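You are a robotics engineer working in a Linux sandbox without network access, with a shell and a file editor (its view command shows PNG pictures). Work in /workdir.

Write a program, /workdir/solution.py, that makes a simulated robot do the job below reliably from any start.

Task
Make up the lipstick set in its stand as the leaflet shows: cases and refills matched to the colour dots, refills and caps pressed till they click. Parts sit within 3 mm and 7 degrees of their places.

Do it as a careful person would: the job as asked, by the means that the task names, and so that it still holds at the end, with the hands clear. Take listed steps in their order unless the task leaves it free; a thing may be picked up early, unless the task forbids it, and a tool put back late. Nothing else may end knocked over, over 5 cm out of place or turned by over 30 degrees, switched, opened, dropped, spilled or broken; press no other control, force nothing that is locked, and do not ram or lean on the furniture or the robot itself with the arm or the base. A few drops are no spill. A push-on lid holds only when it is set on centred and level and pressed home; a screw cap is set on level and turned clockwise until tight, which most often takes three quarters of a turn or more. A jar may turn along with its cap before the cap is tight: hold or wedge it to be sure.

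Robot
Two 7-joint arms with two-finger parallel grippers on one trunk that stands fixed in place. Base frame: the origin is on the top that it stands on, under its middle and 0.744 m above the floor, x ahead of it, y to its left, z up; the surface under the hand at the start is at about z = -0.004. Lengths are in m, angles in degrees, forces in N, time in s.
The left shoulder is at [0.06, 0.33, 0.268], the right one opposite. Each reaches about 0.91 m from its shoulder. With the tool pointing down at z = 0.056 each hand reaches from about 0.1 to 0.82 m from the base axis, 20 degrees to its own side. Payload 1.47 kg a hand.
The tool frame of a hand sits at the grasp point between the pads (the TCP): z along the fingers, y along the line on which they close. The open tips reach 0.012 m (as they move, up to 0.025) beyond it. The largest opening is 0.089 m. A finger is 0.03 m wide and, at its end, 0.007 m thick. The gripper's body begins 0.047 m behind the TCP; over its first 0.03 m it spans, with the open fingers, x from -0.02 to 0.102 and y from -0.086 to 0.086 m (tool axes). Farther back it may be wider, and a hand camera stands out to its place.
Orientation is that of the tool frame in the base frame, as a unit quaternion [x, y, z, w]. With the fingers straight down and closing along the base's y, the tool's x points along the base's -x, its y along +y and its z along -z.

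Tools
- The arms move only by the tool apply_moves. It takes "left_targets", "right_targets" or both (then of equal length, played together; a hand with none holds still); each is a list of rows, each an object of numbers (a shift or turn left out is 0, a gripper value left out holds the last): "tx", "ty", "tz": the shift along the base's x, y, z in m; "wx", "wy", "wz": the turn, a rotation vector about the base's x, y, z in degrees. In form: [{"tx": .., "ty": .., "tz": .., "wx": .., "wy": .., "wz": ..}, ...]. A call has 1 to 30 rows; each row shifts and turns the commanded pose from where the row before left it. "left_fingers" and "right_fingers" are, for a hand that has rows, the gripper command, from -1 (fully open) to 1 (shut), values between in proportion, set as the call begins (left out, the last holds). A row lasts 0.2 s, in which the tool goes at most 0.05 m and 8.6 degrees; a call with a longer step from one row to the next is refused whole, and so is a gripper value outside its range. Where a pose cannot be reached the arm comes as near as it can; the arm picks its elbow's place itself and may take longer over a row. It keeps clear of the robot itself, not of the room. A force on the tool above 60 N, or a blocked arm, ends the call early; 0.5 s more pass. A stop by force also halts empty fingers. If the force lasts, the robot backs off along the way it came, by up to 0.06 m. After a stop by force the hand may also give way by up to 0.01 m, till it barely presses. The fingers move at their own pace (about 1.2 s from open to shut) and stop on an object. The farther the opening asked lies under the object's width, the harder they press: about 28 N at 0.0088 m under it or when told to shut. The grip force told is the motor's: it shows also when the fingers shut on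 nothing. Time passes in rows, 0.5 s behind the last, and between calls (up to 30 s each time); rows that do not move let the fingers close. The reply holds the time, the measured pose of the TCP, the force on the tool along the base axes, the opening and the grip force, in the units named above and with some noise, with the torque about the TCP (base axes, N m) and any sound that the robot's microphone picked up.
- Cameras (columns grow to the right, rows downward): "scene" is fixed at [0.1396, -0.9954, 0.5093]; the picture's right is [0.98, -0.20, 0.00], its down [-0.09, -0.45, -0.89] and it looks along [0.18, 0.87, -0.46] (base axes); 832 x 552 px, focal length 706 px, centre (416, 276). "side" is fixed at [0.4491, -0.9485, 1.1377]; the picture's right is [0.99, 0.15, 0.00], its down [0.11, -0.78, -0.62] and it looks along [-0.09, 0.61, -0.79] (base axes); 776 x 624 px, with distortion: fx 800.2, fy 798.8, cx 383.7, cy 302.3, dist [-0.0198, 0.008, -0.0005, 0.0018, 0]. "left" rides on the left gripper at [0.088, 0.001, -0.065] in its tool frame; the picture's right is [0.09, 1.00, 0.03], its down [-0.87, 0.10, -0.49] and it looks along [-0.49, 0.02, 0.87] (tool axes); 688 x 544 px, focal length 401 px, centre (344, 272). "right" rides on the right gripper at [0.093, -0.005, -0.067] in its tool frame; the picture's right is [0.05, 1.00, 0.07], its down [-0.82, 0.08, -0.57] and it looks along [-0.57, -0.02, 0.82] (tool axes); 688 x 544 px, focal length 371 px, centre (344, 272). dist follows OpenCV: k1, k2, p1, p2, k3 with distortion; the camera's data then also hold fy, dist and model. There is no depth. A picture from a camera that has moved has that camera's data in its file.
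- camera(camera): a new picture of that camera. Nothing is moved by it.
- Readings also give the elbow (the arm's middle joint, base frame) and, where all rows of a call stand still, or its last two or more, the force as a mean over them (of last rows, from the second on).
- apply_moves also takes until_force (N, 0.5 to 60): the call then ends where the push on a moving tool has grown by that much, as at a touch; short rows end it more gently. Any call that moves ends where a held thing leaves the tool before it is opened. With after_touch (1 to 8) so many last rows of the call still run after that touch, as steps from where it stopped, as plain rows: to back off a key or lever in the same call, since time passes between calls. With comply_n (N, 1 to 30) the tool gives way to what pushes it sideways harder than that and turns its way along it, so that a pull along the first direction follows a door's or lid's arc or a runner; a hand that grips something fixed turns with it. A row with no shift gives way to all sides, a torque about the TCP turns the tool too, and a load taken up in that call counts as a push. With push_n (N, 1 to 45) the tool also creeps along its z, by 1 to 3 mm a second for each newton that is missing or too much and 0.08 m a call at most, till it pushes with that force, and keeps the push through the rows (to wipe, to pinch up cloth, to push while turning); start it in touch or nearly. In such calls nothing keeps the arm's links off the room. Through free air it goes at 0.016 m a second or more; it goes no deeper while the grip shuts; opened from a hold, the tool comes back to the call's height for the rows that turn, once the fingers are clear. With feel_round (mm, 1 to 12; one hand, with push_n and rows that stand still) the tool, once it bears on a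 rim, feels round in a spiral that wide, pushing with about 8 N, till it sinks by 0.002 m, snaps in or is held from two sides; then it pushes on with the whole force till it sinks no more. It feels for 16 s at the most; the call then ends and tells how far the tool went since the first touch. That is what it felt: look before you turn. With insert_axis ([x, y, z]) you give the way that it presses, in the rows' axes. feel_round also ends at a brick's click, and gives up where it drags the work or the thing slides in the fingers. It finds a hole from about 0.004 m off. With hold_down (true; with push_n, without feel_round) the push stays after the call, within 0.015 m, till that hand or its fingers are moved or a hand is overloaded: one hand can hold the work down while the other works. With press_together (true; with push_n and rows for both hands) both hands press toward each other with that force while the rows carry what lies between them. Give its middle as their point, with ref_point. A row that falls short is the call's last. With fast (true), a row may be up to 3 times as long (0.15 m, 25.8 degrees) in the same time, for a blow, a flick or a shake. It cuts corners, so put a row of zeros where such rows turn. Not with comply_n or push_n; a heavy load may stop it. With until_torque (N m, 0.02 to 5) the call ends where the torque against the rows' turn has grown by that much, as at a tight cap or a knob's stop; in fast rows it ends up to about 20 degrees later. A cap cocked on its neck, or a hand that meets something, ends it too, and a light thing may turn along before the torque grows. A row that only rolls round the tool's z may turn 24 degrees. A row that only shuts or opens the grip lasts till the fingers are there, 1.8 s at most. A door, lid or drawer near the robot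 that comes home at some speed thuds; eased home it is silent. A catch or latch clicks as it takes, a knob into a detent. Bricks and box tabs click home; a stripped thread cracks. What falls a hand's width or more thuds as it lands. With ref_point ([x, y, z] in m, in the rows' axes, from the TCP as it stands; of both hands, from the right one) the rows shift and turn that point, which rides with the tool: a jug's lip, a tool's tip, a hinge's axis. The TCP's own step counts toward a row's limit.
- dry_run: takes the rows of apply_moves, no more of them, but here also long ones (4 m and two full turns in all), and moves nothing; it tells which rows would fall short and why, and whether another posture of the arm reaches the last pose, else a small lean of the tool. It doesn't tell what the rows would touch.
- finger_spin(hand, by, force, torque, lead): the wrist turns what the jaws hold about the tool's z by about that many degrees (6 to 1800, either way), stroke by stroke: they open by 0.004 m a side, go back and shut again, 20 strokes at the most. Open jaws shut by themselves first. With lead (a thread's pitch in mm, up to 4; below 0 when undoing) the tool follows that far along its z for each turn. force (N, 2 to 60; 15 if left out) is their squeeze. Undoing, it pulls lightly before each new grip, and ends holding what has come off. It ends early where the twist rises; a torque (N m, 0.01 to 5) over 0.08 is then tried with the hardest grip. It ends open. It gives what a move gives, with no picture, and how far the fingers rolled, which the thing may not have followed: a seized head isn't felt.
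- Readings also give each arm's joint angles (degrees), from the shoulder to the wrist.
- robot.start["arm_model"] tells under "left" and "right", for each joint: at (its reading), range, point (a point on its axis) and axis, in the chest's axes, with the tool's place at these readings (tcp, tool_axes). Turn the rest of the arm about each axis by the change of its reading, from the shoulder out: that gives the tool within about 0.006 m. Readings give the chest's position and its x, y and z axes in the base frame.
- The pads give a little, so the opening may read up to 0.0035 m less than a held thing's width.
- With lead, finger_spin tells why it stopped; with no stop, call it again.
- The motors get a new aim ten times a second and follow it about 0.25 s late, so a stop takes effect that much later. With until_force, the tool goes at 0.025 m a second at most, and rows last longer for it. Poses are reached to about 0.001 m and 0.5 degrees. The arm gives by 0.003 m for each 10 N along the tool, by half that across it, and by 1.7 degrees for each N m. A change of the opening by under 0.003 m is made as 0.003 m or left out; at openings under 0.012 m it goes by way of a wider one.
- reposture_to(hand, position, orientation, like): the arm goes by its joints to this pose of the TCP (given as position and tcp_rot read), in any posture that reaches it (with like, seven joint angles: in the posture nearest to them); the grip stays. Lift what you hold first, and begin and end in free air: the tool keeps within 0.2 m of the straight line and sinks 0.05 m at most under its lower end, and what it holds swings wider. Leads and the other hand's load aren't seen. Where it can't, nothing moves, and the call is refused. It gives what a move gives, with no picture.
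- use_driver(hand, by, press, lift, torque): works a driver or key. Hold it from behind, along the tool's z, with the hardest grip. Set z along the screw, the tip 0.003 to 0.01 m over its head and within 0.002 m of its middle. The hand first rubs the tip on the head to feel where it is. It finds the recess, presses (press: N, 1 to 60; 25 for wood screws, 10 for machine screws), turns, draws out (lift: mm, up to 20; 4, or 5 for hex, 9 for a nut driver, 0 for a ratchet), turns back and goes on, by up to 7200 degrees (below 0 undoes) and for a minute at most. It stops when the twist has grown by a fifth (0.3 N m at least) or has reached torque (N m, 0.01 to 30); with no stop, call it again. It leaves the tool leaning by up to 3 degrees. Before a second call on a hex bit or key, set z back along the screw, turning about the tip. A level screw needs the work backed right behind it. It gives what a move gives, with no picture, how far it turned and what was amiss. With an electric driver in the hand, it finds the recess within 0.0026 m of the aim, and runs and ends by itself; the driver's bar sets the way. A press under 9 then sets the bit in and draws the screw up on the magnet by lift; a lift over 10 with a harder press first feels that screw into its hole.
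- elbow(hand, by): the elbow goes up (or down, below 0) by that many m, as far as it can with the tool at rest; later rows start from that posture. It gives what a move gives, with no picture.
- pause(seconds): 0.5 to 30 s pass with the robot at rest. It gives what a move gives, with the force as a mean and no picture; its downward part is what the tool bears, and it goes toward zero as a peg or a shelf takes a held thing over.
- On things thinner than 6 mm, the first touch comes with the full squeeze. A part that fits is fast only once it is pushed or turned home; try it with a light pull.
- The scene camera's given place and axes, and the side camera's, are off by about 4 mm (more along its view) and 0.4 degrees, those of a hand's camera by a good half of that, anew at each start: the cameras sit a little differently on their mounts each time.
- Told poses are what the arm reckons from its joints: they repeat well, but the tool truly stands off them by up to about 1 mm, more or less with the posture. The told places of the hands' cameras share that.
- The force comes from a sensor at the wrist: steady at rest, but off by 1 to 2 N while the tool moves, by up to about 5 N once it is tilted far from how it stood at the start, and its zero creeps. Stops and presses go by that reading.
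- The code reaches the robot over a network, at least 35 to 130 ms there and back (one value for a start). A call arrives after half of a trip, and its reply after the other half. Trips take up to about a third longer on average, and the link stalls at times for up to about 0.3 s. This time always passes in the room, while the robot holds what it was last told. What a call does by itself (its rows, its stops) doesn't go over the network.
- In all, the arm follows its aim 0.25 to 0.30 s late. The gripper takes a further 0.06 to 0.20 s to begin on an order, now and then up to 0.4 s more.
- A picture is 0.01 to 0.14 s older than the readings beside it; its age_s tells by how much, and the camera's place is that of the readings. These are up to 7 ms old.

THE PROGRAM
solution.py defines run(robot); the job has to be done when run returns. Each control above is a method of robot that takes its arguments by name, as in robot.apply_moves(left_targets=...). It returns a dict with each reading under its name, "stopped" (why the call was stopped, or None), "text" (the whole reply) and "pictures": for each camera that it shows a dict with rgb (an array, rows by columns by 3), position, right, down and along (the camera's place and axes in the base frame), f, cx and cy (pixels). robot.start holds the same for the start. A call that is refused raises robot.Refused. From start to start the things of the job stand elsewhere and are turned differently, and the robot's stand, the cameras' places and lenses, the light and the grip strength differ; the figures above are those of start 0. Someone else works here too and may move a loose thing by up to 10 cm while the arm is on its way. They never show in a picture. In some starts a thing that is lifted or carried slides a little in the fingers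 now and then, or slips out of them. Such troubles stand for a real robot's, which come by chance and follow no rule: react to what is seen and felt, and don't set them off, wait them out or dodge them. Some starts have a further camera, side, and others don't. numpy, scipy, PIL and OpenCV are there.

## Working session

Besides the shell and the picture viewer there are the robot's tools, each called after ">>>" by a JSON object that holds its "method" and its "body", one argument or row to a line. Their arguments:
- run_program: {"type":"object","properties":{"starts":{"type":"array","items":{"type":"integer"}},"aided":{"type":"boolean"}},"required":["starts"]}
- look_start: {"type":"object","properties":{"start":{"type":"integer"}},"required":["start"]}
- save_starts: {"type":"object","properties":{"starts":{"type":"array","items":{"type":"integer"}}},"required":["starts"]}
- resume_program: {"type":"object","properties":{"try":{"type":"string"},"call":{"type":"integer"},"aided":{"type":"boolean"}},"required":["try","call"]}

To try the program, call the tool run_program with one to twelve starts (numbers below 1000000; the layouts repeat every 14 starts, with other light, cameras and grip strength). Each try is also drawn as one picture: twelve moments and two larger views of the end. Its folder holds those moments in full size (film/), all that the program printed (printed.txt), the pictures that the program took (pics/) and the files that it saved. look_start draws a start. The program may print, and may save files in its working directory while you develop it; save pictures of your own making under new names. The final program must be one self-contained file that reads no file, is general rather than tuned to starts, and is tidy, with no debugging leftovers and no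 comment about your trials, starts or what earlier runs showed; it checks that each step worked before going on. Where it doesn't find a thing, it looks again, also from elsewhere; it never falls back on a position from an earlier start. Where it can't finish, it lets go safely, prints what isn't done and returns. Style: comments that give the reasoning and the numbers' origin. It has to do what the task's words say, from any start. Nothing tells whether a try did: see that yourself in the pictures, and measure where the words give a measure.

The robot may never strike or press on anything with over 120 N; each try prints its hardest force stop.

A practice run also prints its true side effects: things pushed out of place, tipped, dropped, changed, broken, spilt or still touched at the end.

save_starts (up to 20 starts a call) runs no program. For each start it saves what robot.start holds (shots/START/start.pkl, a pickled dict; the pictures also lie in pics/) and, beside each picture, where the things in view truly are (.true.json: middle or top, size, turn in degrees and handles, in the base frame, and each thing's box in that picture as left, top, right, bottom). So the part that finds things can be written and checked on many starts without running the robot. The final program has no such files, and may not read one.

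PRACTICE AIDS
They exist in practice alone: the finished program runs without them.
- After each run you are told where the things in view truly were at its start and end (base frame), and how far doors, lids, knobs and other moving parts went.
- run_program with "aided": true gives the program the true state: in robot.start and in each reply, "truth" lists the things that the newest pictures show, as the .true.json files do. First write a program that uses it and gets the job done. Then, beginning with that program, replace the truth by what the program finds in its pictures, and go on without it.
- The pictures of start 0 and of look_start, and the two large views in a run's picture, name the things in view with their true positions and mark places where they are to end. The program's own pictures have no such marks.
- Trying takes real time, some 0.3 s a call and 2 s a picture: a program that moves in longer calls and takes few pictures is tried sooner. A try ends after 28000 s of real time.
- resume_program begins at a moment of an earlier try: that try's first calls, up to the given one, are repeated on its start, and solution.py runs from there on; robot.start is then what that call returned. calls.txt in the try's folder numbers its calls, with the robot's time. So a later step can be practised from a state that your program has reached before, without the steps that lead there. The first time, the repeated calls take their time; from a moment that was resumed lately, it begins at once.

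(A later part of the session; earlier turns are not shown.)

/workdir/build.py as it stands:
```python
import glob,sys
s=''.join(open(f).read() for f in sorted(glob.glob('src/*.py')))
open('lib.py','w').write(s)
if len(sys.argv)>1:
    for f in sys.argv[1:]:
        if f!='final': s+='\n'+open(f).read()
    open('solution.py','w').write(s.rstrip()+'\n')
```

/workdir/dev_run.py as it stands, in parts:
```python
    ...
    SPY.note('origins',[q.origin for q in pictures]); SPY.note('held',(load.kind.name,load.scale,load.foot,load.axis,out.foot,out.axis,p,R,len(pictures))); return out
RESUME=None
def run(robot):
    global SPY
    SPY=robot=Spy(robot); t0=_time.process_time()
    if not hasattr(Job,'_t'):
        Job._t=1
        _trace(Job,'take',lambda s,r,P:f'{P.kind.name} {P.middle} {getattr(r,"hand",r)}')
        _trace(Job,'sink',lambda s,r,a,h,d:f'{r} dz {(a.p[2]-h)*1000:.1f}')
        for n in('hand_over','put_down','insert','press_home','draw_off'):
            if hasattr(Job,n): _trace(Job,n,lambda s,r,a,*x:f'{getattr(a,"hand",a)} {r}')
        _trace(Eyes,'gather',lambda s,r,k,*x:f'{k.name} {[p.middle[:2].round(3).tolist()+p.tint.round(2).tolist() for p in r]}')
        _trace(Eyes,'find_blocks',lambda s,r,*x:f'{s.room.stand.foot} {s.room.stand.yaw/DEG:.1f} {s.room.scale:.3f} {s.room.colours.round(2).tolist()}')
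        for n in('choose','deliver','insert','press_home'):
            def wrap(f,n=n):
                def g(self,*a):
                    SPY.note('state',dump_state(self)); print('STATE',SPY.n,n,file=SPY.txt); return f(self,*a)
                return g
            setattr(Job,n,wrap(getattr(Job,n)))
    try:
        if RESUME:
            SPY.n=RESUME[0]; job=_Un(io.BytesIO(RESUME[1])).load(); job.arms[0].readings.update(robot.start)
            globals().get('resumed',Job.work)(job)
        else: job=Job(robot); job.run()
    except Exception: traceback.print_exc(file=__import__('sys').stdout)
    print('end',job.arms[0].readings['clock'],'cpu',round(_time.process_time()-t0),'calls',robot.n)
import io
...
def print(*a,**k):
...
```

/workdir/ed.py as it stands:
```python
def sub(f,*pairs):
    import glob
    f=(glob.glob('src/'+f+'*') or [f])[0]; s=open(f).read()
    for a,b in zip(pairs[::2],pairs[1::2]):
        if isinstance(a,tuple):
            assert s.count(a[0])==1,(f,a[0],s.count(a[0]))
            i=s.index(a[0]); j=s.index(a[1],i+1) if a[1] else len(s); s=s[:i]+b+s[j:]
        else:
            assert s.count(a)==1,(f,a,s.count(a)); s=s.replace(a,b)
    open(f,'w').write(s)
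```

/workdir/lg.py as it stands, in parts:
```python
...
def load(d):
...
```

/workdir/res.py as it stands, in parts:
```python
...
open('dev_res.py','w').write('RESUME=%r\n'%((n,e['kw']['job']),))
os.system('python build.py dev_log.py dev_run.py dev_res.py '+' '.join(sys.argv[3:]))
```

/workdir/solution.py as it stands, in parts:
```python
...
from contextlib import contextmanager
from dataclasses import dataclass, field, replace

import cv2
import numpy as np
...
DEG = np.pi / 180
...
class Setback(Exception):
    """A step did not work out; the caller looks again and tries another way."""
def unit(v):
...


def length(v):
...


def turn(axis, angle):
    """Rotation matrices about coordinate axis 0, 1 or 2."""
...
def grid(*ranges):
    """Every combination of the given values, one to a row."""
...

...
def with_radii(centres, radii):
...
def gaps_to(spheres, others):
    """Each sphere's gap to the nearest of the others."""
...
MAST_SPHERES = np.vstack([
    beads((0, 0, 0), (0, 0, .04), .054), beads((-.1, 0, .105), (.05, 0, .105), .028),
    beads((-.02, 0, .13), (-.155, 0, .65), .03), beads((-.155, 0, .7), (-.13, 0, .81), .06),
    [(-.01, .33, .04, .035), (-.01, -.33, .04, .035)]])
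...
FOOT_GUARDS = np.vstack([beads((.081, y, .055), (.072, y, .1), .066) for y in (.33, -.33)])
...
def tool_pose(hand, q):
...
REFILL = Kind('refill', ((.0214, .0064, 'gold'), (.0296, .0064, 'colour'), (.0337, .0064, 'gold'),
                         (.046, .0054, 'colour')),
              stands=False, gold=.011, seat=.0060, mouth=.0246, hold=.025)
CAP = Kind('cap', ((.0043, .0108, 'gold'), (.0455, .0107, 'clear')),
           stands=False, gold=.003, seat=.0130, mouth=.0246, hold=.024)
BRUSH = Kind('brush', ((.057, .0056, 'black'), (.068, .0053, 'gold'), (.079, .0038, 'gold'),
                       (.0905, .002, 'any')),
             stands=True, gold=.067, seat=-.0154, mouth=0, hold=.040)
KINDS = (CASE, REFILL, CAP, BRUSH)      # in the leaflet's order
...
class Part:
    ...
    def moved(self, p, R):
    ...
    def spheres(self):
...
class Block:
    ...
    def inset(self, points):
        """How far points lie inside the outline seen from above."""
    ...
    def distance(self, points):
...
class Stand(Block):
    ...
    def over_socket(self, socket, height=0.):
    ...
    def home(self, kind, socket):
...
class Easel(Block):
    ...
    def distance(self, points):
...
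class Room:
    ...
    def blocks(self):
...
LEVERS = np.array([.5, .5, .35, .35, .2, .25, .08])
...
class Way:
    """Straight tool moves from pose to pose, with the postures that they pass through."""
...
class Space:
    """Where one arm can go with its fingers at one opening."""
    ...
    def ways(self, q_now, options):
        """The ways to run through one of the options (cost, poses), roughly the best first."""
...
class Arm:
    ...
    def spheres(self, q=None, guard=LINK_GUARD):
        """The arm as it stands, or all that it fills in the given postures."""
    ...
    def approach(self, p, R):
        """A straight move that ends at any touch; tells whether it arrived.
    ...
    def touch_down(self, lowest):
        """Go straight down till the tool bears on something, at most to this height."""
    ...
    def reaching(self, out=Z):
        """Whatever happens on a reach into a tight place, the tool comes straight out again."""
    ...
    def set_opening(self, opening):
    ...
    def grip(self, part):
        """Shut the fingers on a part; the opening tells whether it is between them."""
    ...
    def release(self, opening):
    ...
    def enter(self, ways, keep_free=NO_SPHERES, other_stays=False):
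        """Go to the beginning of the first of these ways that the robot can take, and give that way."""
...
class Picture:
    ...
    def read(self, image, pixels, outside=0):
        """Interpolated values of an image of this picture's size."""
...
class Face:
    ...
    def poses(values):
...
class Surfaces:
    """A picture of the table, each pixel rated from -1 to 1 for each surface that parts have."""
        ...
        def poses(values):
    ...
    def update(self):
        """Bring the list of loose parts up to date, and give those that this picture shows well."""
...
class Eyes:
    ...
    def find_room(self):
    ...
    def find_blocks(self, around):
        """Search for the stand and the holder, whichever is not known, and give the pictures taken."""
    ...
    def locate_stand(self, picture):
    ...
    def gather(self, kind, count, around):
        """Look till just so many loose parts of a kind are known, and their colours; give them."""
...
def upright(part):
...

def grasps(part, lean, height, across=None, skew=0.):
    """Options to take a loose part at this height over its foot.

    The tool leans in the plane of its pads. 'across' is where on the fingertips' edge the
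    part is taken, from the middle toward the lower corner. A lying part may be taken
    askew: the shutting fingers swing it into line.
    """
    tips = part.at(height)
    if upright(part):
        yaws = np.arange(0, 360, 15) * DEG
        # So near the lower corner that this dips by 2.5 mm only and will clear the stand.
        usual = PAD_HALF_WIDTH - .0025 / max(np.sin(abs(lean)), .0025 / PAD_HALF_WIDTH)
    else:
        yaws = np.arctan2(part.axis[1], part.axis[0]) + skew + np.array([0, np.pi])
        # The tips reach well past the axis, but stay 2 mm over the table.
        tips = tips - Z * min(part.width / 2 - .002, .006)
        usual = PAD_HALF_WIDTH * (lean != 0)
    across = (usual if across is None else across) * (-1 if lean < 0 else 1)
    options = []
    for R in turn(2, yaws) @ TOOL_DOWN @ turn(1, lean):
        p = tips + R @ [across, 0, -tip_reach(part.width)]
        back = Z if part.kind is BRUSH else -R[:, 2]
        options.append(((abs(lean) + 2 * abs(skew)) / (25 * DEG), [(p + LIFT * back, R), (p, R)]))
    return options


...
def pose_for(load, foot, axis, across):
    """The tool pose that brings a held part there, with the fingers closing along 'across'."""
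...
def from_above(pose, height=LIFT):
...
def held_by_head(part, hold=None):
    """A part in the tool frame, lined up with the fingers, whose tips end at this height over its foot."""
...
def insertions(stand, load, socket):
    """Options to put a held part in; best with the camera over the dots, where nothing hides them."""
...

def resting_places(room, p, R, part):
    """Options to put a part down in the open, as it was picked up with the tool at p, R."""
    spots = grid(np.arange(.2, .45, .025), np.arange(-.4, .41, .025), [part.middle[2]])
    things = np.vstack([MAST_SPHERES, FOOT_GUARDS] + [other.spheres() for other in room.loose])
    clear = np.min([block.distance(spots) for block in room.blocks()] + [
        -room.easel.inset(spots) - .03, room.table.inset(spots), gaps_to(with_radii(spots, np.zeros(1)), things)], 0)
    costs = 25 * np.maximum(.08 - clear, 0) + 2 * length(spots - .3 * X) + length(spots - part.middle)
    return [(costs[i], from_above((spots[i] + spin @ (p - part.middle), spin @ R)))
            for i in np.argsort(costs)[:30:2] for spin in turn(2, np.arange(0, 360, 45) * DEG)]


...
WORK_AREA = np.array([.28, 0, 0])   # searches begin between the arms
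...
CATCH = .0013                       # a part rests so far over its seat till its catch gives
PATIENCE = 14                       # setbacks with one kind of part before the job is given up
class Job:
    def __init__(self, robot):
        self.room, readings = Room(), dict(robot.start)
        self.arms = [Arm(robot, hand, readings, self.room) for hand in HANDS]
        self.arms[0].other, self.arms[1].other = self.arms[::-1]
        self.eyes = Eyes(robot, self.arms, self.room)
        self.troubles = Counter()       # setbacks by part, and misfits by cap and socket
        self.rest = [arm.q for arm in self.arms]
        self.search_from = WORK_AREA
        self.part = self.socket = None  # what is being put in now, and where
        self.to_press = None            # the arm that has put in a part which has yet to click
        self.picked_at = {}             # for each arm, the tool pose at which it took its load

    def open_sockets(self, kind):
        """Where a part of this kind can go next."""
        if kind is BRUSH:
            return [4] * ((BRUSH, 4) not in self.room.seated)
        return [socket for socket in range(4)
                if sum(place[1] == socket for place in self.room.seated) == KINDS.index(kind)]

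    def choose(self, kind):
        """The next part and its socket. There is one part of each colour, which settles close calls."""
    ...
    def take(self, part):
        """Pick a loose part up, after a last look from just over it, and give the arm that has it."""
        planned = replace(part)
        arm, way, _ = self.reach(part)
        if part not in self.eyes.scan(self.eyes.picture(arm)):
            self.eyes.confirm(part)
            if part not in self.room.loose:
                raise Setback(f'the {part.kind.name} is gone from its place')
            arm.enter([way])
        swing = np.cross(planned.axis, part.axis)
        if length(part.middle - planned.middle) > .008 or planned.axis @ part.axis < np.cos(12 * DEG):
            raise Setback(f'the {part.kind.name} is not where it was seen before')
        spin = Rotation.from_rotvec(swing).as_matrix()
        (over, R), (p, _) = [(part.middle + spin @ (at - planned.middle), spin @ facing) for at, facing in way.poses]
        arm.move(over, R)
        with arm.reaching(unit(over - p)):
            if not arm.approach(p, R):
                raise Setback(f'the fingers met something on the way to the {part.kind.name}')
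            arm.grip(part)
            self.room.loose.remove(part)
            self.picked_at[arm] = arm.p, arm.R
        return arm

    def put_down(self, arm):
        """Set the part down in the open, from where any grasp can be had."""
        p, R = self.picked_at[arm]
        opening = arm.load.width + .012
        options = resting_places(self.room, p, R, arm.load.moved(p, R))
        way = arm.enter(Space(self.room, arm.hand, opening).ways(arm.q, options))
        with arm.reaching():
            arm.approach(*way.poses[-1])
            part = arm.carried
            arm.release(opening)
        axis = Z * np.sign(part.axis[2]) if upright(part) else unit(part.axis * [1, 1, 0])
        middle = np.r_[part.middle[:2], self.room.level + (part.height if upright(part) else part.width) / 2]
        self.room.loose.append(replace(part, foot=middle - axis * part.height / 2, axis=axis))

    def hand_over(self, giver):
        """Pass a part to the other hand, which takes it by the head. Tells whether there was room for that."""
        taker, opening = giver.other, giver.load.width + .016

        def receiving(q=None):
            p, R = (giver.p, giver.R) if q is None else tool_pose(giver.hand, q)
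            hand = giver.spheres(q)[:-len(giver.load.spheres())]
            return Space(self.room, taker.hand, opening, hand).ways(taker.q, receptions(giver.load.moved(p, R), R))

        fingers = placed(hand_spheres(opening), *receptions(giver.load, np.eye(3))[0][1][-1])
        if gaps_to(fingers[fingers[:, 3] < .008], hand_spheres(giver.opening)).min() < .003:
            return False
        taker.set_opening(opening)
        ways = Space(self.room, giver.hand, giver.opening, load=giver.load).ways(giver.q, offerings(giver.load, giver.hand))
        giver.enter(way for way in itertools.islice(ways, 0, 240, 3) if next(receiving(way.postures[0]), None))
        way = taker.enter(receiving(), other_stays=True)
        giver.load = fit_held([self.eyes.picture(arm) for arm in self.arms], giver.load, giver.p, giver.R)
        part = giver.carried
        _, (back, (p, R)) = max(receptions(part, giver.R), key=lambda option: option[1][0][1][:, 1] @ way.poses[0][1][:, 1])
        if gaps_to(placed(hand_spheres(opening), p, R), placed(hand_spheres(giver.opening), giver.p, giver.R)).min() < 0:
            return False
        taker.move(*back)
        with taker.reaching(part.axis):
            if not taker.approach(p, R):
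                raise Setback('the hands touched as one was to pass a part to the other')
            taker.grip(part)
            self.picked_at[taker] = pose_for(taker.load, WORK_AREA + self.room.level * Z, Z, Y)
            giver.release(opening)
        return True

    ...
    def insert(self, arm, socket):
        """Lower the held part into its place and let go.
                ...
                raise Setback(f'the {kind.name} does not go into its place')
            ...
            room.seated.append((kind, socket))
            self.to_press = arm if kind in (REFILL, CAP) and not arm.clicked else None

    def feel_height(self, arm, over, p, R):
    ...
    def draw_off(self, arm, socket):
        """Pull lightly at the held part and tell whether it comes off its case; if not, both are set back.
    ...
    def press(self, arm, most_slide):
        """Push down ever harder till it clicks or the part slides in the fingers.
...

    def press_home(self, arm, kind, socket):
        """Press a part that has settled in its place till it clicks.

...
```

>>> {"method": "resume_program", "body": {
  "try": "026_start5",
  "call": 339,
  "aided": true
}}

```text
start 5: the program ran to its end; ended at 999 s after 283 calls; force stops 0; side effects: none; picture: runs/034_start5/film.png
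truly, at the start (base frame, m): lipstick case middle [0.185, 0.135, 0.017], turned 117.0 degrees; lipstick case middle [0.2, 0.39, 0.017], turned -148.0 degrees; lipstick case middle [0.325, 0.3, 0.017], turned 37.0 degrees; lipstick case middle [0.453, 0.392, 0.017], turned 129.0 degrees; lip brush middle [0.237, -0.292, 0.047], turned -177.0 degrees; lipstick refill middle [0.382, -0.32, 0.004], turned 140.0 degrees; clear lipstick cap middle [0.242, 0.149, 0.008], turned 114.0 degrees; lipstick refill middle [0.425, -0.253, 0.004], turned 29.0 degrees; clear lipstick cap middle [0.3, 0.207, 0.008], turned 171.0 degrees; lipstick refill middle [0.335, -0.352, 0.004], turned 62.0 degrees; clear lipstick cap middle [0.422, 0.147, 0.008], turned -59.0 degrees; lipstick refill middle [0.419, -0.182, 0.004], turned -92.0 degrees; clear lipstick cap middle [0.425, 0.249, 0.008], turned 126.0 degrees; lipstick stand middle [0.32, 0.033, 0.01], turned -101.0 degrees; lipstick leaflet middle [0.636, 0.004, 0.126], turned -89.0 degrees; refill holder middle [0.201, -0.218, 0.005], turned -64.0 degrees
truly, at the end (base frame, m): lipstick case middle [0.353, 0.105, 0.026], turned -43.0 degrees; lipstick case middle [0.344, 0.064, 0.026], turned -9.0 degrees; lipstick case middle [0.337, 0.023, 0.026], turned 29.0 degrees; lipstick case middle [0.328, -0.018, 0.026], turned 80.0 degrees; lip brush middle [0.32, -0.059, 0.052], turned 126.0 degrees; lipstick refill middle [0.353, 0.105, 0.05], turned 4.0 degrees; clear lipstick cap middle [0.353, 0.105, 0.057], turned 6.0 degrees; lipstick refill middle [0.344, 0.064, 0.05], turned -9.0 degrees; clear lipstick cap middle [0.344, 0.064, 0.057], turned -75.0 degrees; lipstick refill middle [0.337, 0.023, 0.05], turned 5.0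 degrees; clear lipstick cap middle [0.337, 0.023, 0.057], turned 4.0 degrees; lipstick refill middle [0.328, -0.018, 0.05], turned -5.0 degrees; clear lipstick cap middle [0.328, -0.018, 0.057], turned 50.0 degrees; lipstick stand middle [0.329, 0.026, 0.01], turned -101.0 degrees; refill holder middle [0.201, -0.218, 0.005], turned -64.0 degrees; lipstick leaflet middle [0.636, 0.004, 0.126], turned -89.0 degrees
616 end 999.4 cpu 16 calls 616
```

```bash
cd /workdir && grep -E "^\[|heard|Setback|rou=" runs/034_start5/log.txt | cut -c1-150
```

```text
[356-356] sink True dz 1.4 0s
[340-358] insert left None 1s
375 apply l 594.6 [-1.   0.8 -2.3]  -> [348.4 109.5 102.2] F [-0.3, -0.1, 39.0] w 0.0 ['heard: snap']
[359-377] press_home left None 0s
[378-386] take cap [0.4221 0.1476 0.0062] right 1s
[387-401] hand_over right True 1s
[420-420] sink True dz 0.2 0s
[421-423] draw_off left True 0s
[402-424] insert left None 1s
441 apply l 725.6 [0 0 0] rou=4 n=9 -> [330.3  27.1  83.4] F [-1.8, -0.2, 9.3] w 0.0208 ['the left tool went since the first touch: [0.0006, 0.0003, -
[440-442] sink True dz 1.7 0s
[425-444] insert left None 1s
462 apply l 749.7 [-1.   1.2 -2.1]  -> [332.4  26.3 102. ] F [-0.1, -0.8, 39.2] w 0.0 ['heard: snap']
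[445-464] press_home left None 0s
[465-474] take cap [0.2999 0.2072 0.0062] right 1s
[475-488] hand_over right True 1s
507 apply l 825.2 [0 0 0] rou=4 n=9 -> [341.8  64.3  85.3] F [-0.2, 0.3, 1.2] w 0.0208 ['the left tool went since the first touch: [0.0022, -0.0031, -
[506-508] sink True dz 1.4 0s
[489-510] insert left None 1s
528 apply l 854.9 [-0.8  0.9 -2.3]  -> [343.2  65.8 102. ] F [-0.1, 1.1, 39.0] w 0.0 ['heard: snap']
[511-530] press_home left None 0s
[531-539] take cap [0.4252 0.2492 0.0062] right 1s
[540-553] hand_over right True 1s
571 apply l 935.7 [0 0 0] rou=4 n=9 -> [327.1 -17.8  84.7] F [-0.2, -0.8, 7.0] w 0.0208 ['the left tool went since the first touch: [0.0004, 0.0005, -
[570-572] sink True dz 1.6 0s
[554-574] insert left None 1s
593 apply l 962.1 [-0.8  0.9 -2.5]  -> [327.6 -18.1 102. ] F [0.7, -0.4, 44.1] w 0.0 ['heard: snap']
[575-595] press_home left None 0s
[596-605] take brush [ 0.2359 -0.2917  0.0447] left 1s
[614-614] sink True dz 0.9 0s
[606-616] insert left None 1s
```

```bash
cd /workdir && ./sl 034_start5 425 444 200; ./sl 034_start5 492 510 200; ./sl 034_start5 557 573 200
```

```text
425 repos r -> [488.1 -14.6 178.5] F [-0.4, -0.1, -1.0] w 0.037 
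426 repos l -> [237.3 -30.6 170. ] F [0.2, -0.2, -0.1] w 0.0208 
427 repos l -> [327.7 27. 146.5] F [-0.1, -0.1, -0.2] w 0.0208 
429 repos r -> [408.4 -46.4 190.7] F [-0.9, -0.4, -0.9] w 0.037 
430 camera right insert
431 camera left insert
 held cap 2 change [ 1. -0.1 -0.3] 1.2 err(tool) [ 0.6 -0. 1.1] 0.8
432 l [-35.7 -12.7 0.3] -> [291.1 14.2 146.7] F [0.0, 0.1, -0.4] w 0.0208 
433 l [ 0.2 -0. -49.7] for=5 -> [291.5 14. 97.2] F [-0.2, -0.3, 0.0] w 0.0208 
434 l [ -0.1 0.2 -20.2] for=4 -> [291.4 14. 76.9] F [-0.1, 0.1, -0.2] w 0.0208 
435 l [ 0. 0. -18.9] for=4 -> [291.7 14.2 69.5] F [-0.1, -0.2, 0.3] w 0.0208 ['stop']
436 l [ 0. 0. 77.2] -> [292.3 14.5 146.2] F [0.0, -0.1, -0.5] w 0.0208 
437 l [35.8 13.4 0.6] -> [327.6 27.4 147.7] F [0.1, -0.2, -0.1] w 0.0208 
438 l [ 0.3 0.3 -29.2] for=5 -> [327.7 27.4 117.7] F [-0.1, -0.2, -0.3] w 0.0208 
439 l [ 0.4 0.5 -19.2] for=4 -> [328.3 28.3 98.6] F [-0.1, 0.0, -0.2] w 0.0208 
440 l [ 0. 0. -25.4] for=4 -> [328.9 28. 93.4] F [0.0, 0.0, -0.4] w 0.0208 ['stop']
441 l rou=4 n=9 -> [330.3 27.1 83.4] F [-1.8, -0.2, 9.3] w 0.0208 ['the left tool went since the first touch: [0.0006, 0.0003, -0.0001]']
442 l [ 0. 0. -10.2] for=4 -> [329.2 27.6 83.9] F [0.1, -0.7, 0.9] w 0.0208 ['stop']
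[440-442] sink True dz 1.7 0s
443 l fin=0.3 -> [329. 29.6 83.2] F [0.0, -0.1, -0.4] w 0.0307 
444 l [ 0. 0. 64.5] -> [328.9 29.1 148.4] F [0.3, -0.2, -0.4] w 0.0307 
[425-444] insert left None 1s
492 repos l -> [339.9 67.5 146. ] F [-0.2, 0.0, -0.5] w 0.0211 
494 repos r -> [ 425.8 -123.2 123. ] F [1.0, 0.0, -0.5] w 0.0373 
495 repos r -> [445.5 20. 182.8] F [-0.1, -0.1, -1.1] w 0.0373 
496 camera right insert
497 camera left insert
 held cap 2 change [-2.9 0.3 2.1] 0.2 err(tool) [-1. -0.8 1.4] 2.9
498 l [-38.1 -12.4 0.1] -> [302.2 55.5 146. ] F [0.2, 0.0, -0.6] w 0.0211 
499 l [ 0. -0.1 -48. ] for=5 -> [302. 55. 98.6] F [-0.1, -0.4, -0.6] w 0.0211 
500 l [ 0.2 0.3 -20.6] for=4 -> [302.3 55.3 78.6] F [0.0, -0.1, -0.4] w 0.0211 
501 l [ 0. 0. -19.6] for=4 -> [302.4 55. 71.2] F [-0.1, 0.0, 0.1] w 0.0211 ['stop']
502 l [ 0. 0. 74.8] -> [301.9 55.2 146.8] F [-0.1, -0.3, -0.5] w 0.0211 
503 l [36.9 14.3 -0.7] -> [339.5 68.8 145.7] F [0.3, -0.3, -0.4] w 0.0211 
504 l [ -0.4 0.4 -25.5] for=5 -> [338.1 70. 119.6] F [-0.1, -0.2, -0.5] w 0.0211 
505 l [ 0.7 -0.5 -19.4] for=4 -> [338.7 69. 100. ] F [0.0, -0.1, -0.4] w 0.0211 
506 l [ 0. 0. -25.1] for=4 -> [339.9 68.8 95.2] F [0.1, -0.1, 0.2] w 0.0211 ['stop']
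507 l rou=4 n=9 -> [341.8 64.3 85.3] F [-0.2, 0.3, 1.2] w 0.0208 ['the left tool went since the first touch: [0.0022, -0.0031, -0.0099]', 'stopped in row 3 (left hand): it sank and bears again, or is 
508 l [ 0. 0. -10.4] for=4 -> [342.1 64.2 85.3] F [0.1, 0.2, 0.4] w 0.0208 ['stop']
[506-508] sink True dz 1.4 0s
509 l fin=0.3 -> [342.1 64.2 85.3] F [0.2, -0.3, -0.6] w 0.0307 
510 l [ 0. 0. 60.4] -> [341.4 64.5 146.2] F [0.0, -0.3, -0.7] w 0.0314 
[489-510] insert left None 1s
557 repos l -> [325.5 -18.2 145.8] F [-0.2, -0.6, -0.6] w 0.0211 
559 repos r -> [ 383.7 -117.8 182.9] F [0.1, -0.2, -1.2] w 0.037 
560 camera right insert
561 camera left insert
 held cap 2 change [0.4 0.1 0.3] 0.9 err(tool) [ 1.9 0.2 -0.2] 1.8
562 l [-37.6 -13.7 0.3] -> [288.7 -30.9 146.1] F [0.1, -0.1, -0.3] w 0.0211 
563 l [ 0.2 -0.2 -49.4] for=5 -> [288.8 -31. 97.5] F [0.2, 0.1, -0.5] w 0.0211 
564 l [ 0.2 -0.2 -20.8] for=4 -> [289.1 -31. 76.1] F [0.1, -0.2, -0.4] w 0.0211 
565 l [ 0. 0. -18.4] for=4 -> [289.4 -31.7 70.8] F [0.1, 0.0, 0.1] w 0.0211 ['stop']
566 l [ 0. 0. 75.3] -> [288.6 -30.4 146.5] F [0.1, 0.0, -0.5] w 0.0211 
567 l [37.1 13.2 -0.5] -> [326.6 -17.6 146. ] F [0.1, 0.0, -0.4] w 0.0211 
568 l [ -0.5 0.2 -26.2] for=5 -> [325.5 -17.8 119.2] F [0.2, 0.0, -0.4] w 0.0211 
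569 l [ 0.2 0.6 -19.4] for=4 -> [325.5 -17. 99.7] F [0.1, 0.2, -0.3] w 0.0211 
570 l [ 0. 0. -25.2] for=4 -> [325.1 -17.9 94.5] F [0.0, -0.1, -0.5] w 0.0211 ['stop']
571 l rou=4 n=9 -> [327.1 -17.8 84.7] F [-0.2, -0.8, 7.0] w 0.0208 ['the left tool went since the first touch: [0.0004, 0.0005, -0.0001]']
572 l [ 0. 0. -10.2] for=4 -> [326.7 -17.4 85.1] F [0.2, -1.2, 1.6] w 0.0208 ['stop']
[570-572] sink True dz 1.6 0s
573 l fin=0.3 -> [326.7 -16.5 84.6] F [0.2, -0.1, -0.2] w 0.0314 
```

View /workdir/runs/034_start5/film.png

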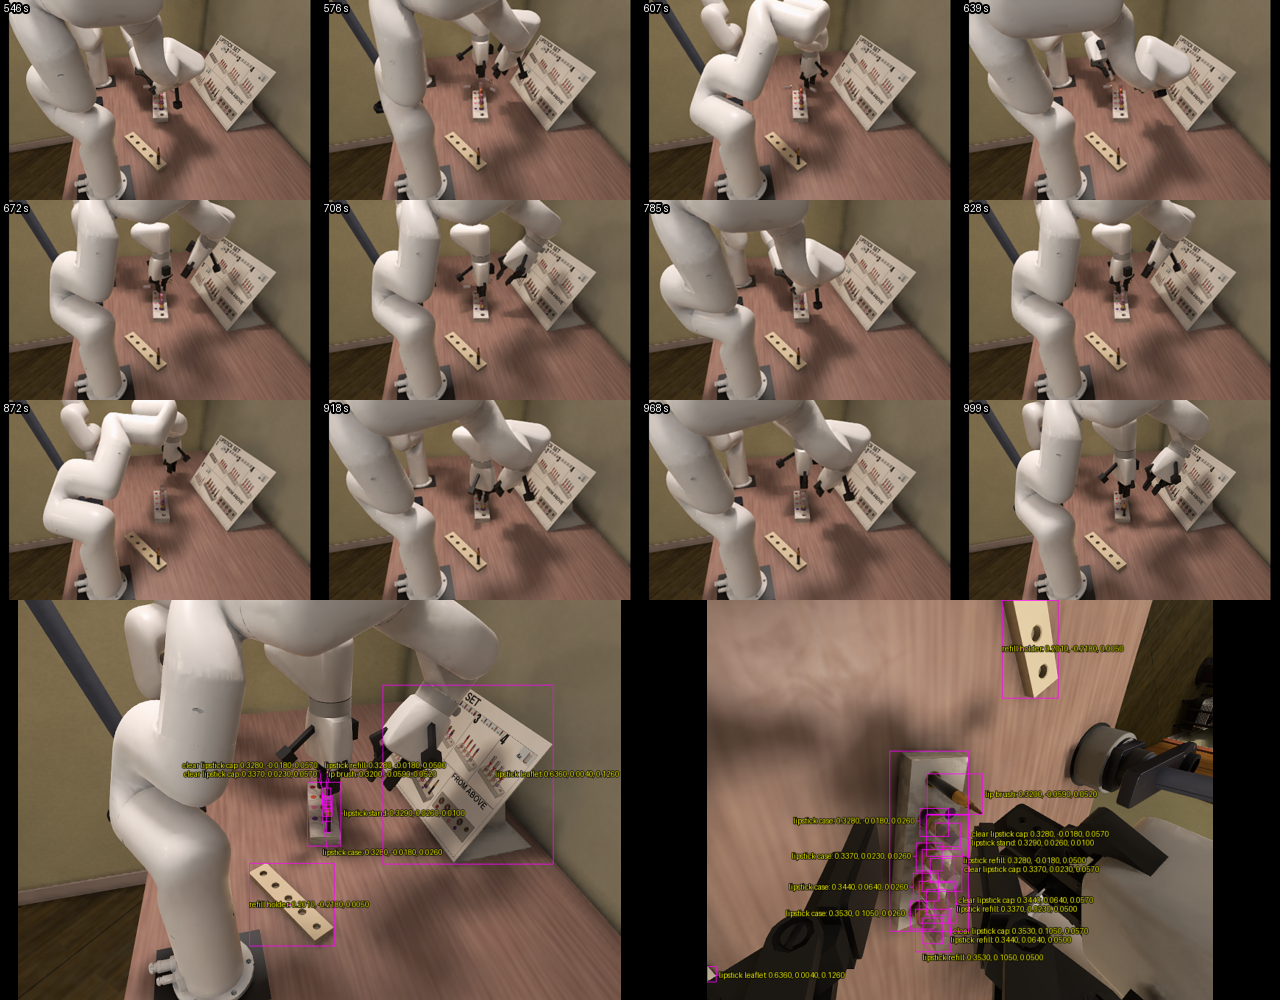

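```bash
cd /workdir && python - <<'E'
import ed
ed.sub('a_','from dataclasses import dataclass, field, replace\n','from dataclasses import dataclass, field, replace\nfrom functools import partial\n')
ed.sub('h_',('def resting_places',None),'''def at_rest(part, level):
    """The part standing or lying squarely on the table, below where it is."""
    axis = Z * np.sign(part.axis[2]) if upright(part) else unit(part.axis * [1, 1, 0])
    middle = np.r_[part.middle[:2], level + (part.height if upright(part) else part.width) / 2]
    return replace(part, foot=middle - axis * part.height / 2, axis=axis)


def resting_places(room, load, p, R):
    """Options to put a held part down in the open near p, with the tool leaning as in R."""
    part = at_rest(load.moved(p, R), room.level)
    spots = grid(np.arange(.2, .45, .025), np.arange(-.4, .41, .025), [part.middle[2]])
    things = np.vstack([MAST_SPHERES, FOOT_GUARDS] + [other.spheres() for other in room.loose])
    clear = np.min([block.distance(spots) for block in room.blocks()] + [
        -room.easel.inset(spots) - .03, room.table.inset(spots), gaps_to(with_radii(spots, np.zeros(1)), things)], 0)
    costs = 25 * np.maximum(.08 - clear, 0) + 2 * length(spots - .3 * X) + length(spots - part.middle)
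    return [(costs[i], from_above((spots[i] - spin @ R @ load.middle, spin @ R)))
            for i in np.argsort(costs)[:30:2] for spin in turn(2, np.arange(0, 360, 45) * DEG)]


''')
ed.sub('i_',
('        self.rest = [arm.q','    def open_sockets'),'''        self.rest = [arm.q for arm in self.arms]
        self.search_from = WORK_AREA
        self.part = self.socket = None  # what is being put in now, and where
        self.strikes = 0                # setbacks since it was picked up
        self.picked_with = None         # the tool's orientation then
        self.owed = None                # a step that has to come before any other

''',
'''            self.picked_at[arm] = arm.p, arm.R
''','''            self.picked_with, self.strikes = arm.R, 0
''',
('        p, R = self.picked_at[arm]','    def hand_over'),'''        room, opening = self.room, arm.load.width + .012
        R = pose_for(arm.load, WORK_AREA, Z, Y)[1] if by_head(arm.load) else self.picked_with
        way = arm.enter(Space(room, arm.hand, opening).ways(arm.q, resting_places(room, arm.load, arm.p, R)))
        with arm.reaching():
            arm.approach(*way.poses[-1])
            room.loose.append(at_rest(arm.carried, room.level))
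            arm.release(opening)

''',
'''            self.picked_at[taker] = pose_for(taker.load, WORK_AREA + self.room.level * Z, Z, Y)
''','',
'''            self.to_press = arm if kind in (REFILL, CAP) and not arm.clicked else None
''','''            if kind in (REFILL, CAP) and not arm.clicked:
                self.owed = partial(self.press_home, arm, kind, socket)
''',
('    def press_home(',None),'''    def hover(self, arm, part, socket, opening, hold=None):
        """Bring an empty hand over a part in its place; give that part as the hand sees it, and the tool's turn."""
        arm.set_opening(opening)
        space = Space(self.room, arm.hand, opening, without=[part.foot])
        (_, R), _ = arm.enter(space.ways(arm.q, insertions(self.room.stand, held_by_head(part, hold), socket))).poses
        return self.eyes.locate_stand(self.eyes.picture(arm)).home(part.kind, socket), R

    def press_home(self, arm, kind, socket):
        """Press a part that has settled in its place till it clicks.

        A cap is pressed on its top with the shut fingertips. A refill is gripped by its
        barrel, to spare the lipstick; if the pads slide, they are set on its collar.
        """
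        part = self.room.stand.home(kind, socket)
        opening, holds = (0, [part.height]) if kind is CAP else (part.width + .010, [None, part.firm + .002])
        part, R = self.hover(arm, part, socket, opening, holds[0])
        with arm.reaching():
            for hold in holds:
                p, _ = pose_for(held_by_head(part, hold), part.foot + CATCH * Z, Z, R[:, 1])
                if kind is CAP:
                    if arm.approach(p + .006 * Z, R):
                        arm.touch_down(p[2] - .007)
                    there = abs(arm.p[2] - p[2]) < .004
                elif there := arm.approach(p, R):
                    arm.set_opening(0)
                    there = abs(arm.opening - part.width) < .003
                if there:
                    self.press(arm, .004)
                arm.set_opening(opening)
                if arm.clicked or not there:
                    break
        self.owed = None
        if not arm.clicked:
            self.room.seated.remove((kind, socket))
            self.troubles[self.part, socket] += 1
            self.owed = partial(self.retrieve, arm, kind, socket)
            raise Setback(f'the {kind.name} did not click' if there else f'the {kind.name} is not felt in its place')

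    def retrieve(self, arm, kind, socket):
        """Feel for a part that may be in its place without being home, and take it out to begin anew."""
        part = self.room.stand.home(kind, socket)
        opening = part.width + .012
        part, R = self.hover(arm, part, socket, opening)
        self.owed, self.search_from = None, part.foot
        with arm.reaching():
            if not arm.approach(pose_for(held_by_head(part), part.foot + CATCH * Z, Z, R[:, 1])[0], R):
                raise Setback(f'something lies by the place of the {kind.name}')
            arm.grip(part)
            if kind in (REFILL, CAP) and not self.draw_off(arm, socket):
                print(f'The {kind.name} holds against a light pull, though no click was heard.')
                arm.release(opening)
                self.room.seated.append((kind, socket))

    # ---- the whole

    def deliver(self, arm, socket):
        """Bring a held part one stage nearer to its place."""
        if self.strikes >= 3:
            self.put_down(arm)
        elif by_head(arm.load):
            self.insert(arm, socket)
        elif not self.hand_over(arm):
            self.put_down(arm)

    def step(self, kind):
        arm = next((arm for arm in self.arms if arm.load), None)
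        if self.owed:
            self.owed()
        elif not arm:
            self.part, self.socket = self.choose(kind)
            self.search_from = self.part.middle
            self.take(self.part)
        else:
            if kind is CAP:
                self.socket = min(self.open_sockets(CAP), key=lambda socket: self.troubles[self.part, socket])
            self.deliver(arm, self.socket)

    def note_slip(self, arm, lost):
        """A part that slips right over its place may have dropped in; else it is looked for below."""
        self.search_from = lost.middle * [1, 1, 0]
        if self.room.stand and length((lost.foot - self.room.stand.over_socket(self.socket))[:2]) < .012:
            self.owed = partial(self.retrieve, arm, lost.kind, self.socket)

    def persist(self, step, is_done):
        """Repeat a step till something is done. Each try begins from what is known by then."""
        setbacks = 0
        while not is_done():
            try:
                if not self.room.stand:
                    for picture in self.eyes.find_blocks(WORK_AREA):
                        Surfaces(picture, self.room).update()
                step()
            except Setback as setback:
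                print(f'Setback: {setback.args[0]}.')
                setbacks, self.strikes = setbacks + 1, self.strikes + 1
                self.troubles[self.part] += 1
                if isinstance(setback, Slipped):
                    self.note_slip(*setback.args[1:])
                if setbacks > PATIENCE:
                    raise

    def take_stock(self):
        """Find every part before any is moved: the hands have to keep clear of them all."""
        unsought = list(KINDS)

        def seek():
            self.eyes.gather(unsought[0], 1 if unsought[0] is BRUSH else 4, WORK_AREA)
            unsought.pop(0)

        self.eyes.find_room()
        self.persist(seek, lambda: not unsought)

    def work(self):
        for kind in KINDS:
            self.persist(partial(self.step, kind), lambda: not self.open_sockets(kind) and not self.owed)

    def leave(self):
        """Set down whatever is still held, and take the hands back to where they began."""
        for arm, q in list(zip(self.arms, self.rest)) * 2:     # twice, as one may have to make way for the other
            try:
                if arm.load:
                    self.put_down(arm)
                if length((arm.q - q) * LEVERS) > .05:
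                    arm.enter([Way(0, [tool_pose(arm.hand, q)], q[None])])
            except Setback as setback:
                print(f'Setback: {setback.args[0]}.')

    def report(self):
        places = [(kind, socket) for kind in KINDS for socket in ([4] if kind is BRUSH else range(4))]
        undone = [f'{kind.name} in place {socket + 1}' for kind, socket in places
                  if (kind, socket) not in self.room.seated or self.owed and self.owed.args[1:] == (kind, socket)]
        print(f'Not done: {", ".join(undone)}.' if undone else 'The set is complete.')


def run(robot):
    job = Job(robot)
    try:
        job.take_stock()
        job.work()
    except Setback:
        print('Too many setbacks; the job is given up.')
    job.leave()
    job.report()
''')
ed.sub('h_','''def grasps(part, lean''','''def by_head(load):
    """Whether a part's foot points out of the fingers, so that it can be put in from above."""
    return load.axis[2] < -.8


def grasps(part, lean''')
ed.sub('dev_run.py',"        else: job=Job(robot); job.run()\n","            job.leave(); job.report()\n        else: _run(robot)\n",
"RESUME=None\n","RESUME=None\n_run=run\nPATIENCE=6\n",
"print('end',job.arms[0].readings['clock'],'cpu'","print('end','cpu'",
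"'press_home','draw_off'","'press_home','draw_off','retrieve'",
"for n in('choose','deliver','insert','press_home'):","for n in('step',):")
E
python build.py dev_log.py dev_run.py && python -c "import ast;ast.parse(open('/workdir/solution.py').read())" && cat > ov <<'E'
#!/bin/bash
# overview of a run
grep -E "^\[|heard|Setback|rou=|left the tool" runs/$1/log.txt | grep -v -E "\] (insert|press_home) .* None|hand_over .* True" | sed -E 's/apply (.) [0-9.]* \[[^]]*\]/\1/; s/-> \[[^]]*\] //; s/the (left|right) tool went since the first touch//; s/ +/ /g' | cut -c1-${2:-110}
E
chmod +x ov
```

```text
(no output)
```

>>> {"method": "run_program", "body": {
  "starts": [0,1,2,4],
  "aided": true
}}

```text
start 0: the program ran to its end; ended at 1111 s after 664 calls; force stops 0; side effects: none; picture: runs/035_start0/film.png
truly, at the start (base frame, m): lipstick case middle [0.288, 0.032, 0.016], turned -119.0 degrees; lipstick case middle [0.145, 0.043, 0.016], turned 52.0 degrees; lipstick case middle [0.101, -0.001, 0.016], turned -143.0 degrees; lipstick case middle [0.057, 0.204, 0.016], turned -54.0 degrees; lip brush middle [0.258, -0.538, 0.046], turned 173.0 degrees; lipstick refill middle [0.355, -0.252, 0.003], turned 49.0 degrees; clear lipstick cap middle [0.242, -0.306, 0.007], turned -134.0 degrees; lipstick refill middle [0.301, -0.387, 0.003], turned 124.0 degrees; clear lipstick cap middle [0.332, 0.03, 0.007], turned 108.0 degrees; lipstick refill middle [0.128, -0.067, 0.003], turned 11.0 degrees; clear lipstick cap middle [0.196, 0.044, 0.007], turned -28.0 degrees; lipstick refill middle [0.41, -0.485, 0.003], turned 111.0 degrees; clear lipstick cap middle [0.235, 0.221, 0.007], turned 83.0 degrees; lipstick stand middle [0.276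, -0.145, 0.008], turned -118.0 degrees; lipstick leaflet middle [0.615, -0.142, 0.12], turned -88.0 degrees
truly, at the end (base frame, m): lipstick case middle [0.328, -0.08, 0.025], turned -150.0 degrees; lipstick case middle [0.307, -0.117, 0.025], turned -168.0 degrees; lipstick case middle [0.285, -0.154, 0.025], turned 69.0 degrees; lipstick case middle [0.264, -0.19, 0.025], turned 170.0 degrees; lip brush middle [0.243, -0.227, 0.051], turned -9.0 degrees; lipstick refill middle [0.328, -0.08, 0.049], turned -17.0 degrees; clear lipstick cap middle [0.328, -0.08, 0.056], turned -60.0 degrees; lipstick refill middle [0.307, -0.117, 0.049], turned -10.0 degrees; clear lipstick cap middle [0.307, -0.117, 0.056], turned -90.0 degrees; lipstick refill middle [0.285, -0.154, 0.049], turned -25.0 degrees; clear lipstick cap middle [0.285, -0.154, 0.056], turned -1.0 degrees; lipstick refill middle [0.264, -0.19, 0.049], turned -20.0 degrees; clear lipstick cap middle [0.264, -0.19, 0.056], turned 28.0 degrees; lipstick leaflet middle [0.615, -0.142, 0.12], turned -88.0 degrees; lipstick stand middle [0.28, -0.148, 0.008], turned -120.0 degrees; refill holder middle [0.222, -0.464, 0.004], turned -64.0 degrees
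647 Setback: something is in the way of the left arm.
651 Setback: something is in the way of the left arm.
651 The set is complete.
651 end cpu 113 calls 651

start 1: the program ran to its end; ended at 454 s after 258 calls; force stops 0; side effects: none; picture: runs/035_start1/film.png
truly, at the start (base frame, m): lipstick case middle [0.362, 0.32, 0.011], turned 85.0 degrees; lipstick case middle [0.481, 0.532, 0.011], turned -65.0 degrees; lipstick case middle [0.35, 0.518, 0.011], turned 48.0 degrees; lipstick case middle [0.581, 0.405, 0.011], turned 74.0 degrees; lip brush middle [0.149, -0.156, 0.04], turned -34.0 degrees; lipstick refill middle [0.296, 0.007, -0.002], turned 101.0 degrees; clear lipstick cap middle [0.35, 0.011, 0.002], turned -32.0 degrees; lipstick refill middle [0.127, -0.218, -0.002], turned -140.0 degrees; clear lipstick cap middle [0.434, 0.388, 0.002], turned 145.0 degrees; lipstick refill middle [0.177, 0.118, -0.002], turned 88.0 degrees; clear lipstick cap middle [0.503, 0.361, 0.002], turned -90.0 degrees; lipstick refill middle [0.314, -0.191, -0.002], turned 68.0 degrees; clear lipstick cap middle [0.307, 0.433, 0.002], turned 25.0 degrees; lipstick stand middle [0.299, 0.166, 0.003], turned -114.0 degrees; lipstick leaflet middle [0.65, 0.112, 0.119], turned -107.0 degrees; refill holder middle [0.183, -0.082, -0.001], turned -115.0 degrees
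truly, at the end (base frame, m): lipstick case middle [0.344, 0.233, 0.02], turned -31.0 degrees; lipstick case middle [0.325, 0.195, 0.02], turned -164.0 degrees; lipstick case middle [0.307, 0.158, 0.02], turned 3.0 degrees; lipstick case middle [0.289, 0.12, 0.02], turned -9.0 degrees; lip brush middle [0.149, -0.156, 0.04], turned -34.0 degrees; lipstick refill middle [0.296, 0.007, -0.002], turned 101.0 degrees; clear lipstick cap middle [0.35, 0.011, 0.002], turned -32.0 degrees; lipstick refill middle [0.304, -0.099, -0.002], turned 41.0 degrees; clear lipstick cap middle [0.434, 0.388, 0.002], turned 145.0 degrees; lipstick refill middle [0.177, 0.118, -0.002], turned 88.0 degrees; clear lipstick cap middle [0.503, 0.361, 0.002], turned -90.0 degrees; lipstick refill middle [0.289, 0.12, 0.043], turned -51.0 degrees; clear lipstick cap middle [0.307, 0.433, 0.002], turned 25.0 degrees; lipstick stand middle [0.301, 0.163, 0.003], turned -116.0 degrees; lipstick leaflet middle [0.65, 0.112, 0.119], turned -107.0 degrees; refill holder middle [0.183, -0.082, -0.001], turned -115.0 degrees
133 Setback: the fingers met something on the way to the refill.
140 Setback: the fingers met something on the way to the refill.
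220 Setback: the fingers met something on the way to the refill.
231 Setback: the fingers met something on the way to the refill.
238 Setback: the fingers met something on the way to the refill.
246 Setback: the fingers met something on the way to the refill.
254 Setback: the fingers met something on the way to the refill.
254 Too many setbacks; the job is given up.
257 Not done: refill in place 1, refill in place 2, refill in place 3, cap in place 1, cap in place 2, cap in place 3, cap in place 4, brush in place 5.
257 end cpu 42 calls 257

start 2: the program ran to its end; ended at 1123 s after 679 calls; force stops 0; side effects: none; picture: runs/035_start2/film.png
truly, at the start (base frame, m): lipstick case middle [0.437, 0.531, 0.015], turned 90.0 degrees; lipstick case middle [0.134, 0.205, 0.015], turned 147.0 degrees; lipstick case middle [0.322, 0.298, 0.015], turned -109.0 degrees; lipstick case middle [0.352, 0.262, 0.015], turned 16.0 degrees; lip brush middle [0.205, -0.205, 0.045], turned 175.0 degrees; lipstick refill middle [0.171, -0.113, 0.001], turned 121.0 degrees; clear lipstick cap middle [0.497, 0.295, 0.006], turned 112.0 degrees; lipstick refill middle [0.387, -0.068, 0.001], turned 153.0 degrees; clear lipstick cap middle [0.382, 0.227, 0.006], turned -163.0 degrees; lipstick refill middle [0.065, -0.092, 0.001], turned -77.0 degrees; clear lipstick cap middle [0.438, 0.304, 0.006], turned -90.0 degrees; lipstick refill middle [0.132, -0.042, 0.001], turned 35.0 degrees; clear lipstick cap middle [0.559, 0.38, 0.006], turned -6.0 degrees; lipstick leaflet middle [0.606, 0.041, 0.118], turned -110.0 degrees; lipstick stand middle [0.294, 0.128, 0.007], turned -57.0 degrees; refill holder middle [0.227, -0.125, 0.003], turned -105.0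 degrees
truly, at the end (base frame, m): lipstick case middle [0.258, 0.202, 0.024], turned -97.0 degrees; lipstick case middle [0.28, 0.167, 0.024], turned -13.0 degrees; lipstick case middle [0.304, 0.13, 0.024], turned -106.0 degrees; lipstick case middle [0.326, 0.094, 0.024], turned 93.0 degrees; lip brush middle [0.349, 0.058, 0.05], turned 118.0 degrees; lipstick refill middle [0.258, 0.202, 0.048], turned 18.0 degrees; clear lipstick cap middle [0.258, 0.202, 0.056], turned -27.0 degrees; lipstick refill middle [0.28, 0.167, 0.048], turned 34.0 degrees; clear lipstick cap middle [0.28, 0.167, 0.056], turned 4.0 degrees; lipstick refill middle [0.304, 0.13, 0.048], turned 33.0 degrees; clear lipstick cap middle [0.304, 0.13, 0.056], turned -31.0 degrees; lipstick refill middle [0.326, 0.094, 0.048], turned 18.0 degrees; clear lipstick cap middle [0.326, 0.094, 0.056], turned -28.0 degrees; lipstick leaflet middle [0.606, 0.041, 0.118], turned -110.0 degrees; lipstick stand middle [0.296, 0.128, 0.007], turned -57.0 degrees; refill holder middle [0.227, -0.125, 0.003], turned -105.0 degrees
171 Setback: no free pose for the right arm.
171 Setback: no free pose for the right arm.
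171 Setback: no free pose for the right arm.
672 The set is complete.
672 end cpu 74 calls 672

start 4: the program ran to its end; ended at 1232 s after 752 calls; force stops 0; side effects: none; picture: runs/035_start4/film.png
truly, at the start (base frame, m): lipstick case middle [0.447, 0.133, 0.016], turned 103.0 degrees; lipstick case middle [0.285, 0.323, 0.016], turned -52.0 degrees; lipstick case middle [0.313, 0.222, 0.016], turned -108.0 degrees; lipstick case middle [0.484, 0.037, 0.016], turned 109.0 degrees; lip brush middle [0.216, -0.434, 0.046], turned 111.0 degrees; lipstick refill middle [0.14, -0.125, 0.002], turned -51.0 degrees; clear lipstick cap middle [0.417, 0.036, 0.006], turned 43.0 degrees; lipstick refill middle [0.141, -0.25, 0.002], turned 50.0 degrees; clear lipstick cap middle [0.06, 0.217, 0.006], turned -19.0 degrees; lipstick refill middle [0.44, -0.311, 0.002], turned 136.0 degrees; clear lipstick cap middle [0.4, -0.032, 0.006], turned -60.0 degrees; lipstick refill middle [0.174, -0.292, 0.002], turned -31.0 degrees; clear lipstick cap middle [0.267, 0.164, 0.006], turned 175.0 degrees; lipstick leaflet middle [0.637, -0.166, 0.128], turned -96.0 degrees; lipstick stand middle [0.317, -0.091, 0.008], turned -80.0 degrees; refill holder middle [0.259, -0.363, 0.003], turned -121.0 degrees
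truly, at the end (base frame, m): lipstick case middle [0.317, -0.007, 0.025], turned -112.0 degrees; lipstick case middle [0.323, -0.049, 0.025], turned 164.0 degrees; lipstick case middle [0.331, -0.091, 0.025], turned 24.0 degrees; lipstick case middle [0.337, -0.134, 0.025], turned -18.0 degrees; lip brush middle [0.343, -0.175, 0.051], turned 77.0 degrees; lipstick refill middle [0.317, -0.007, 0.049], turned 11.0 degrees; clear lipstick cap middle [0.317, -0.007, 0.056], turned -21.0 degrees; lipstick refill middle [0.323, -0.049, 0.049], turned -55.0 degrees; clear lipstick cap middle [0.323, -0.049, 0.056], turned -47.0 degrees; lipstick refill middle [0.331, -0.091, 0.049], turned -10.0 degrees; clear lipstick cap middle [0.331, -0.091, 0.056], turned -20.0 degrees; lipstick refill middle [0.337, -0.134, 0.049], turned -173.0 degrees; clear lipstick cap middle [0.337, -0.134, 0.056], turned -22.0 degrees; lipstick leaflet middle [0.637, -0.166, 0.128], turned -96.0 degrees; lipstick stand middle [0.322, -0.09, 0.008], turned -81.0 degrees; refill holder middle [0.259, -0.363, 0.003], turned -121.0 degrees
179 179 rp left [ 74.   1.  -7. 131.  31.  56. 123.] [-22.   0.  22.  -0.  -1.  -0.   1.] None
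582 Setback: the cap did not click.
740 Setback: something is in the way of the left arm.
742 Setback: something is in the way of the left arm.
742 The set is complete.
742 end cpu 83 calls 742
```

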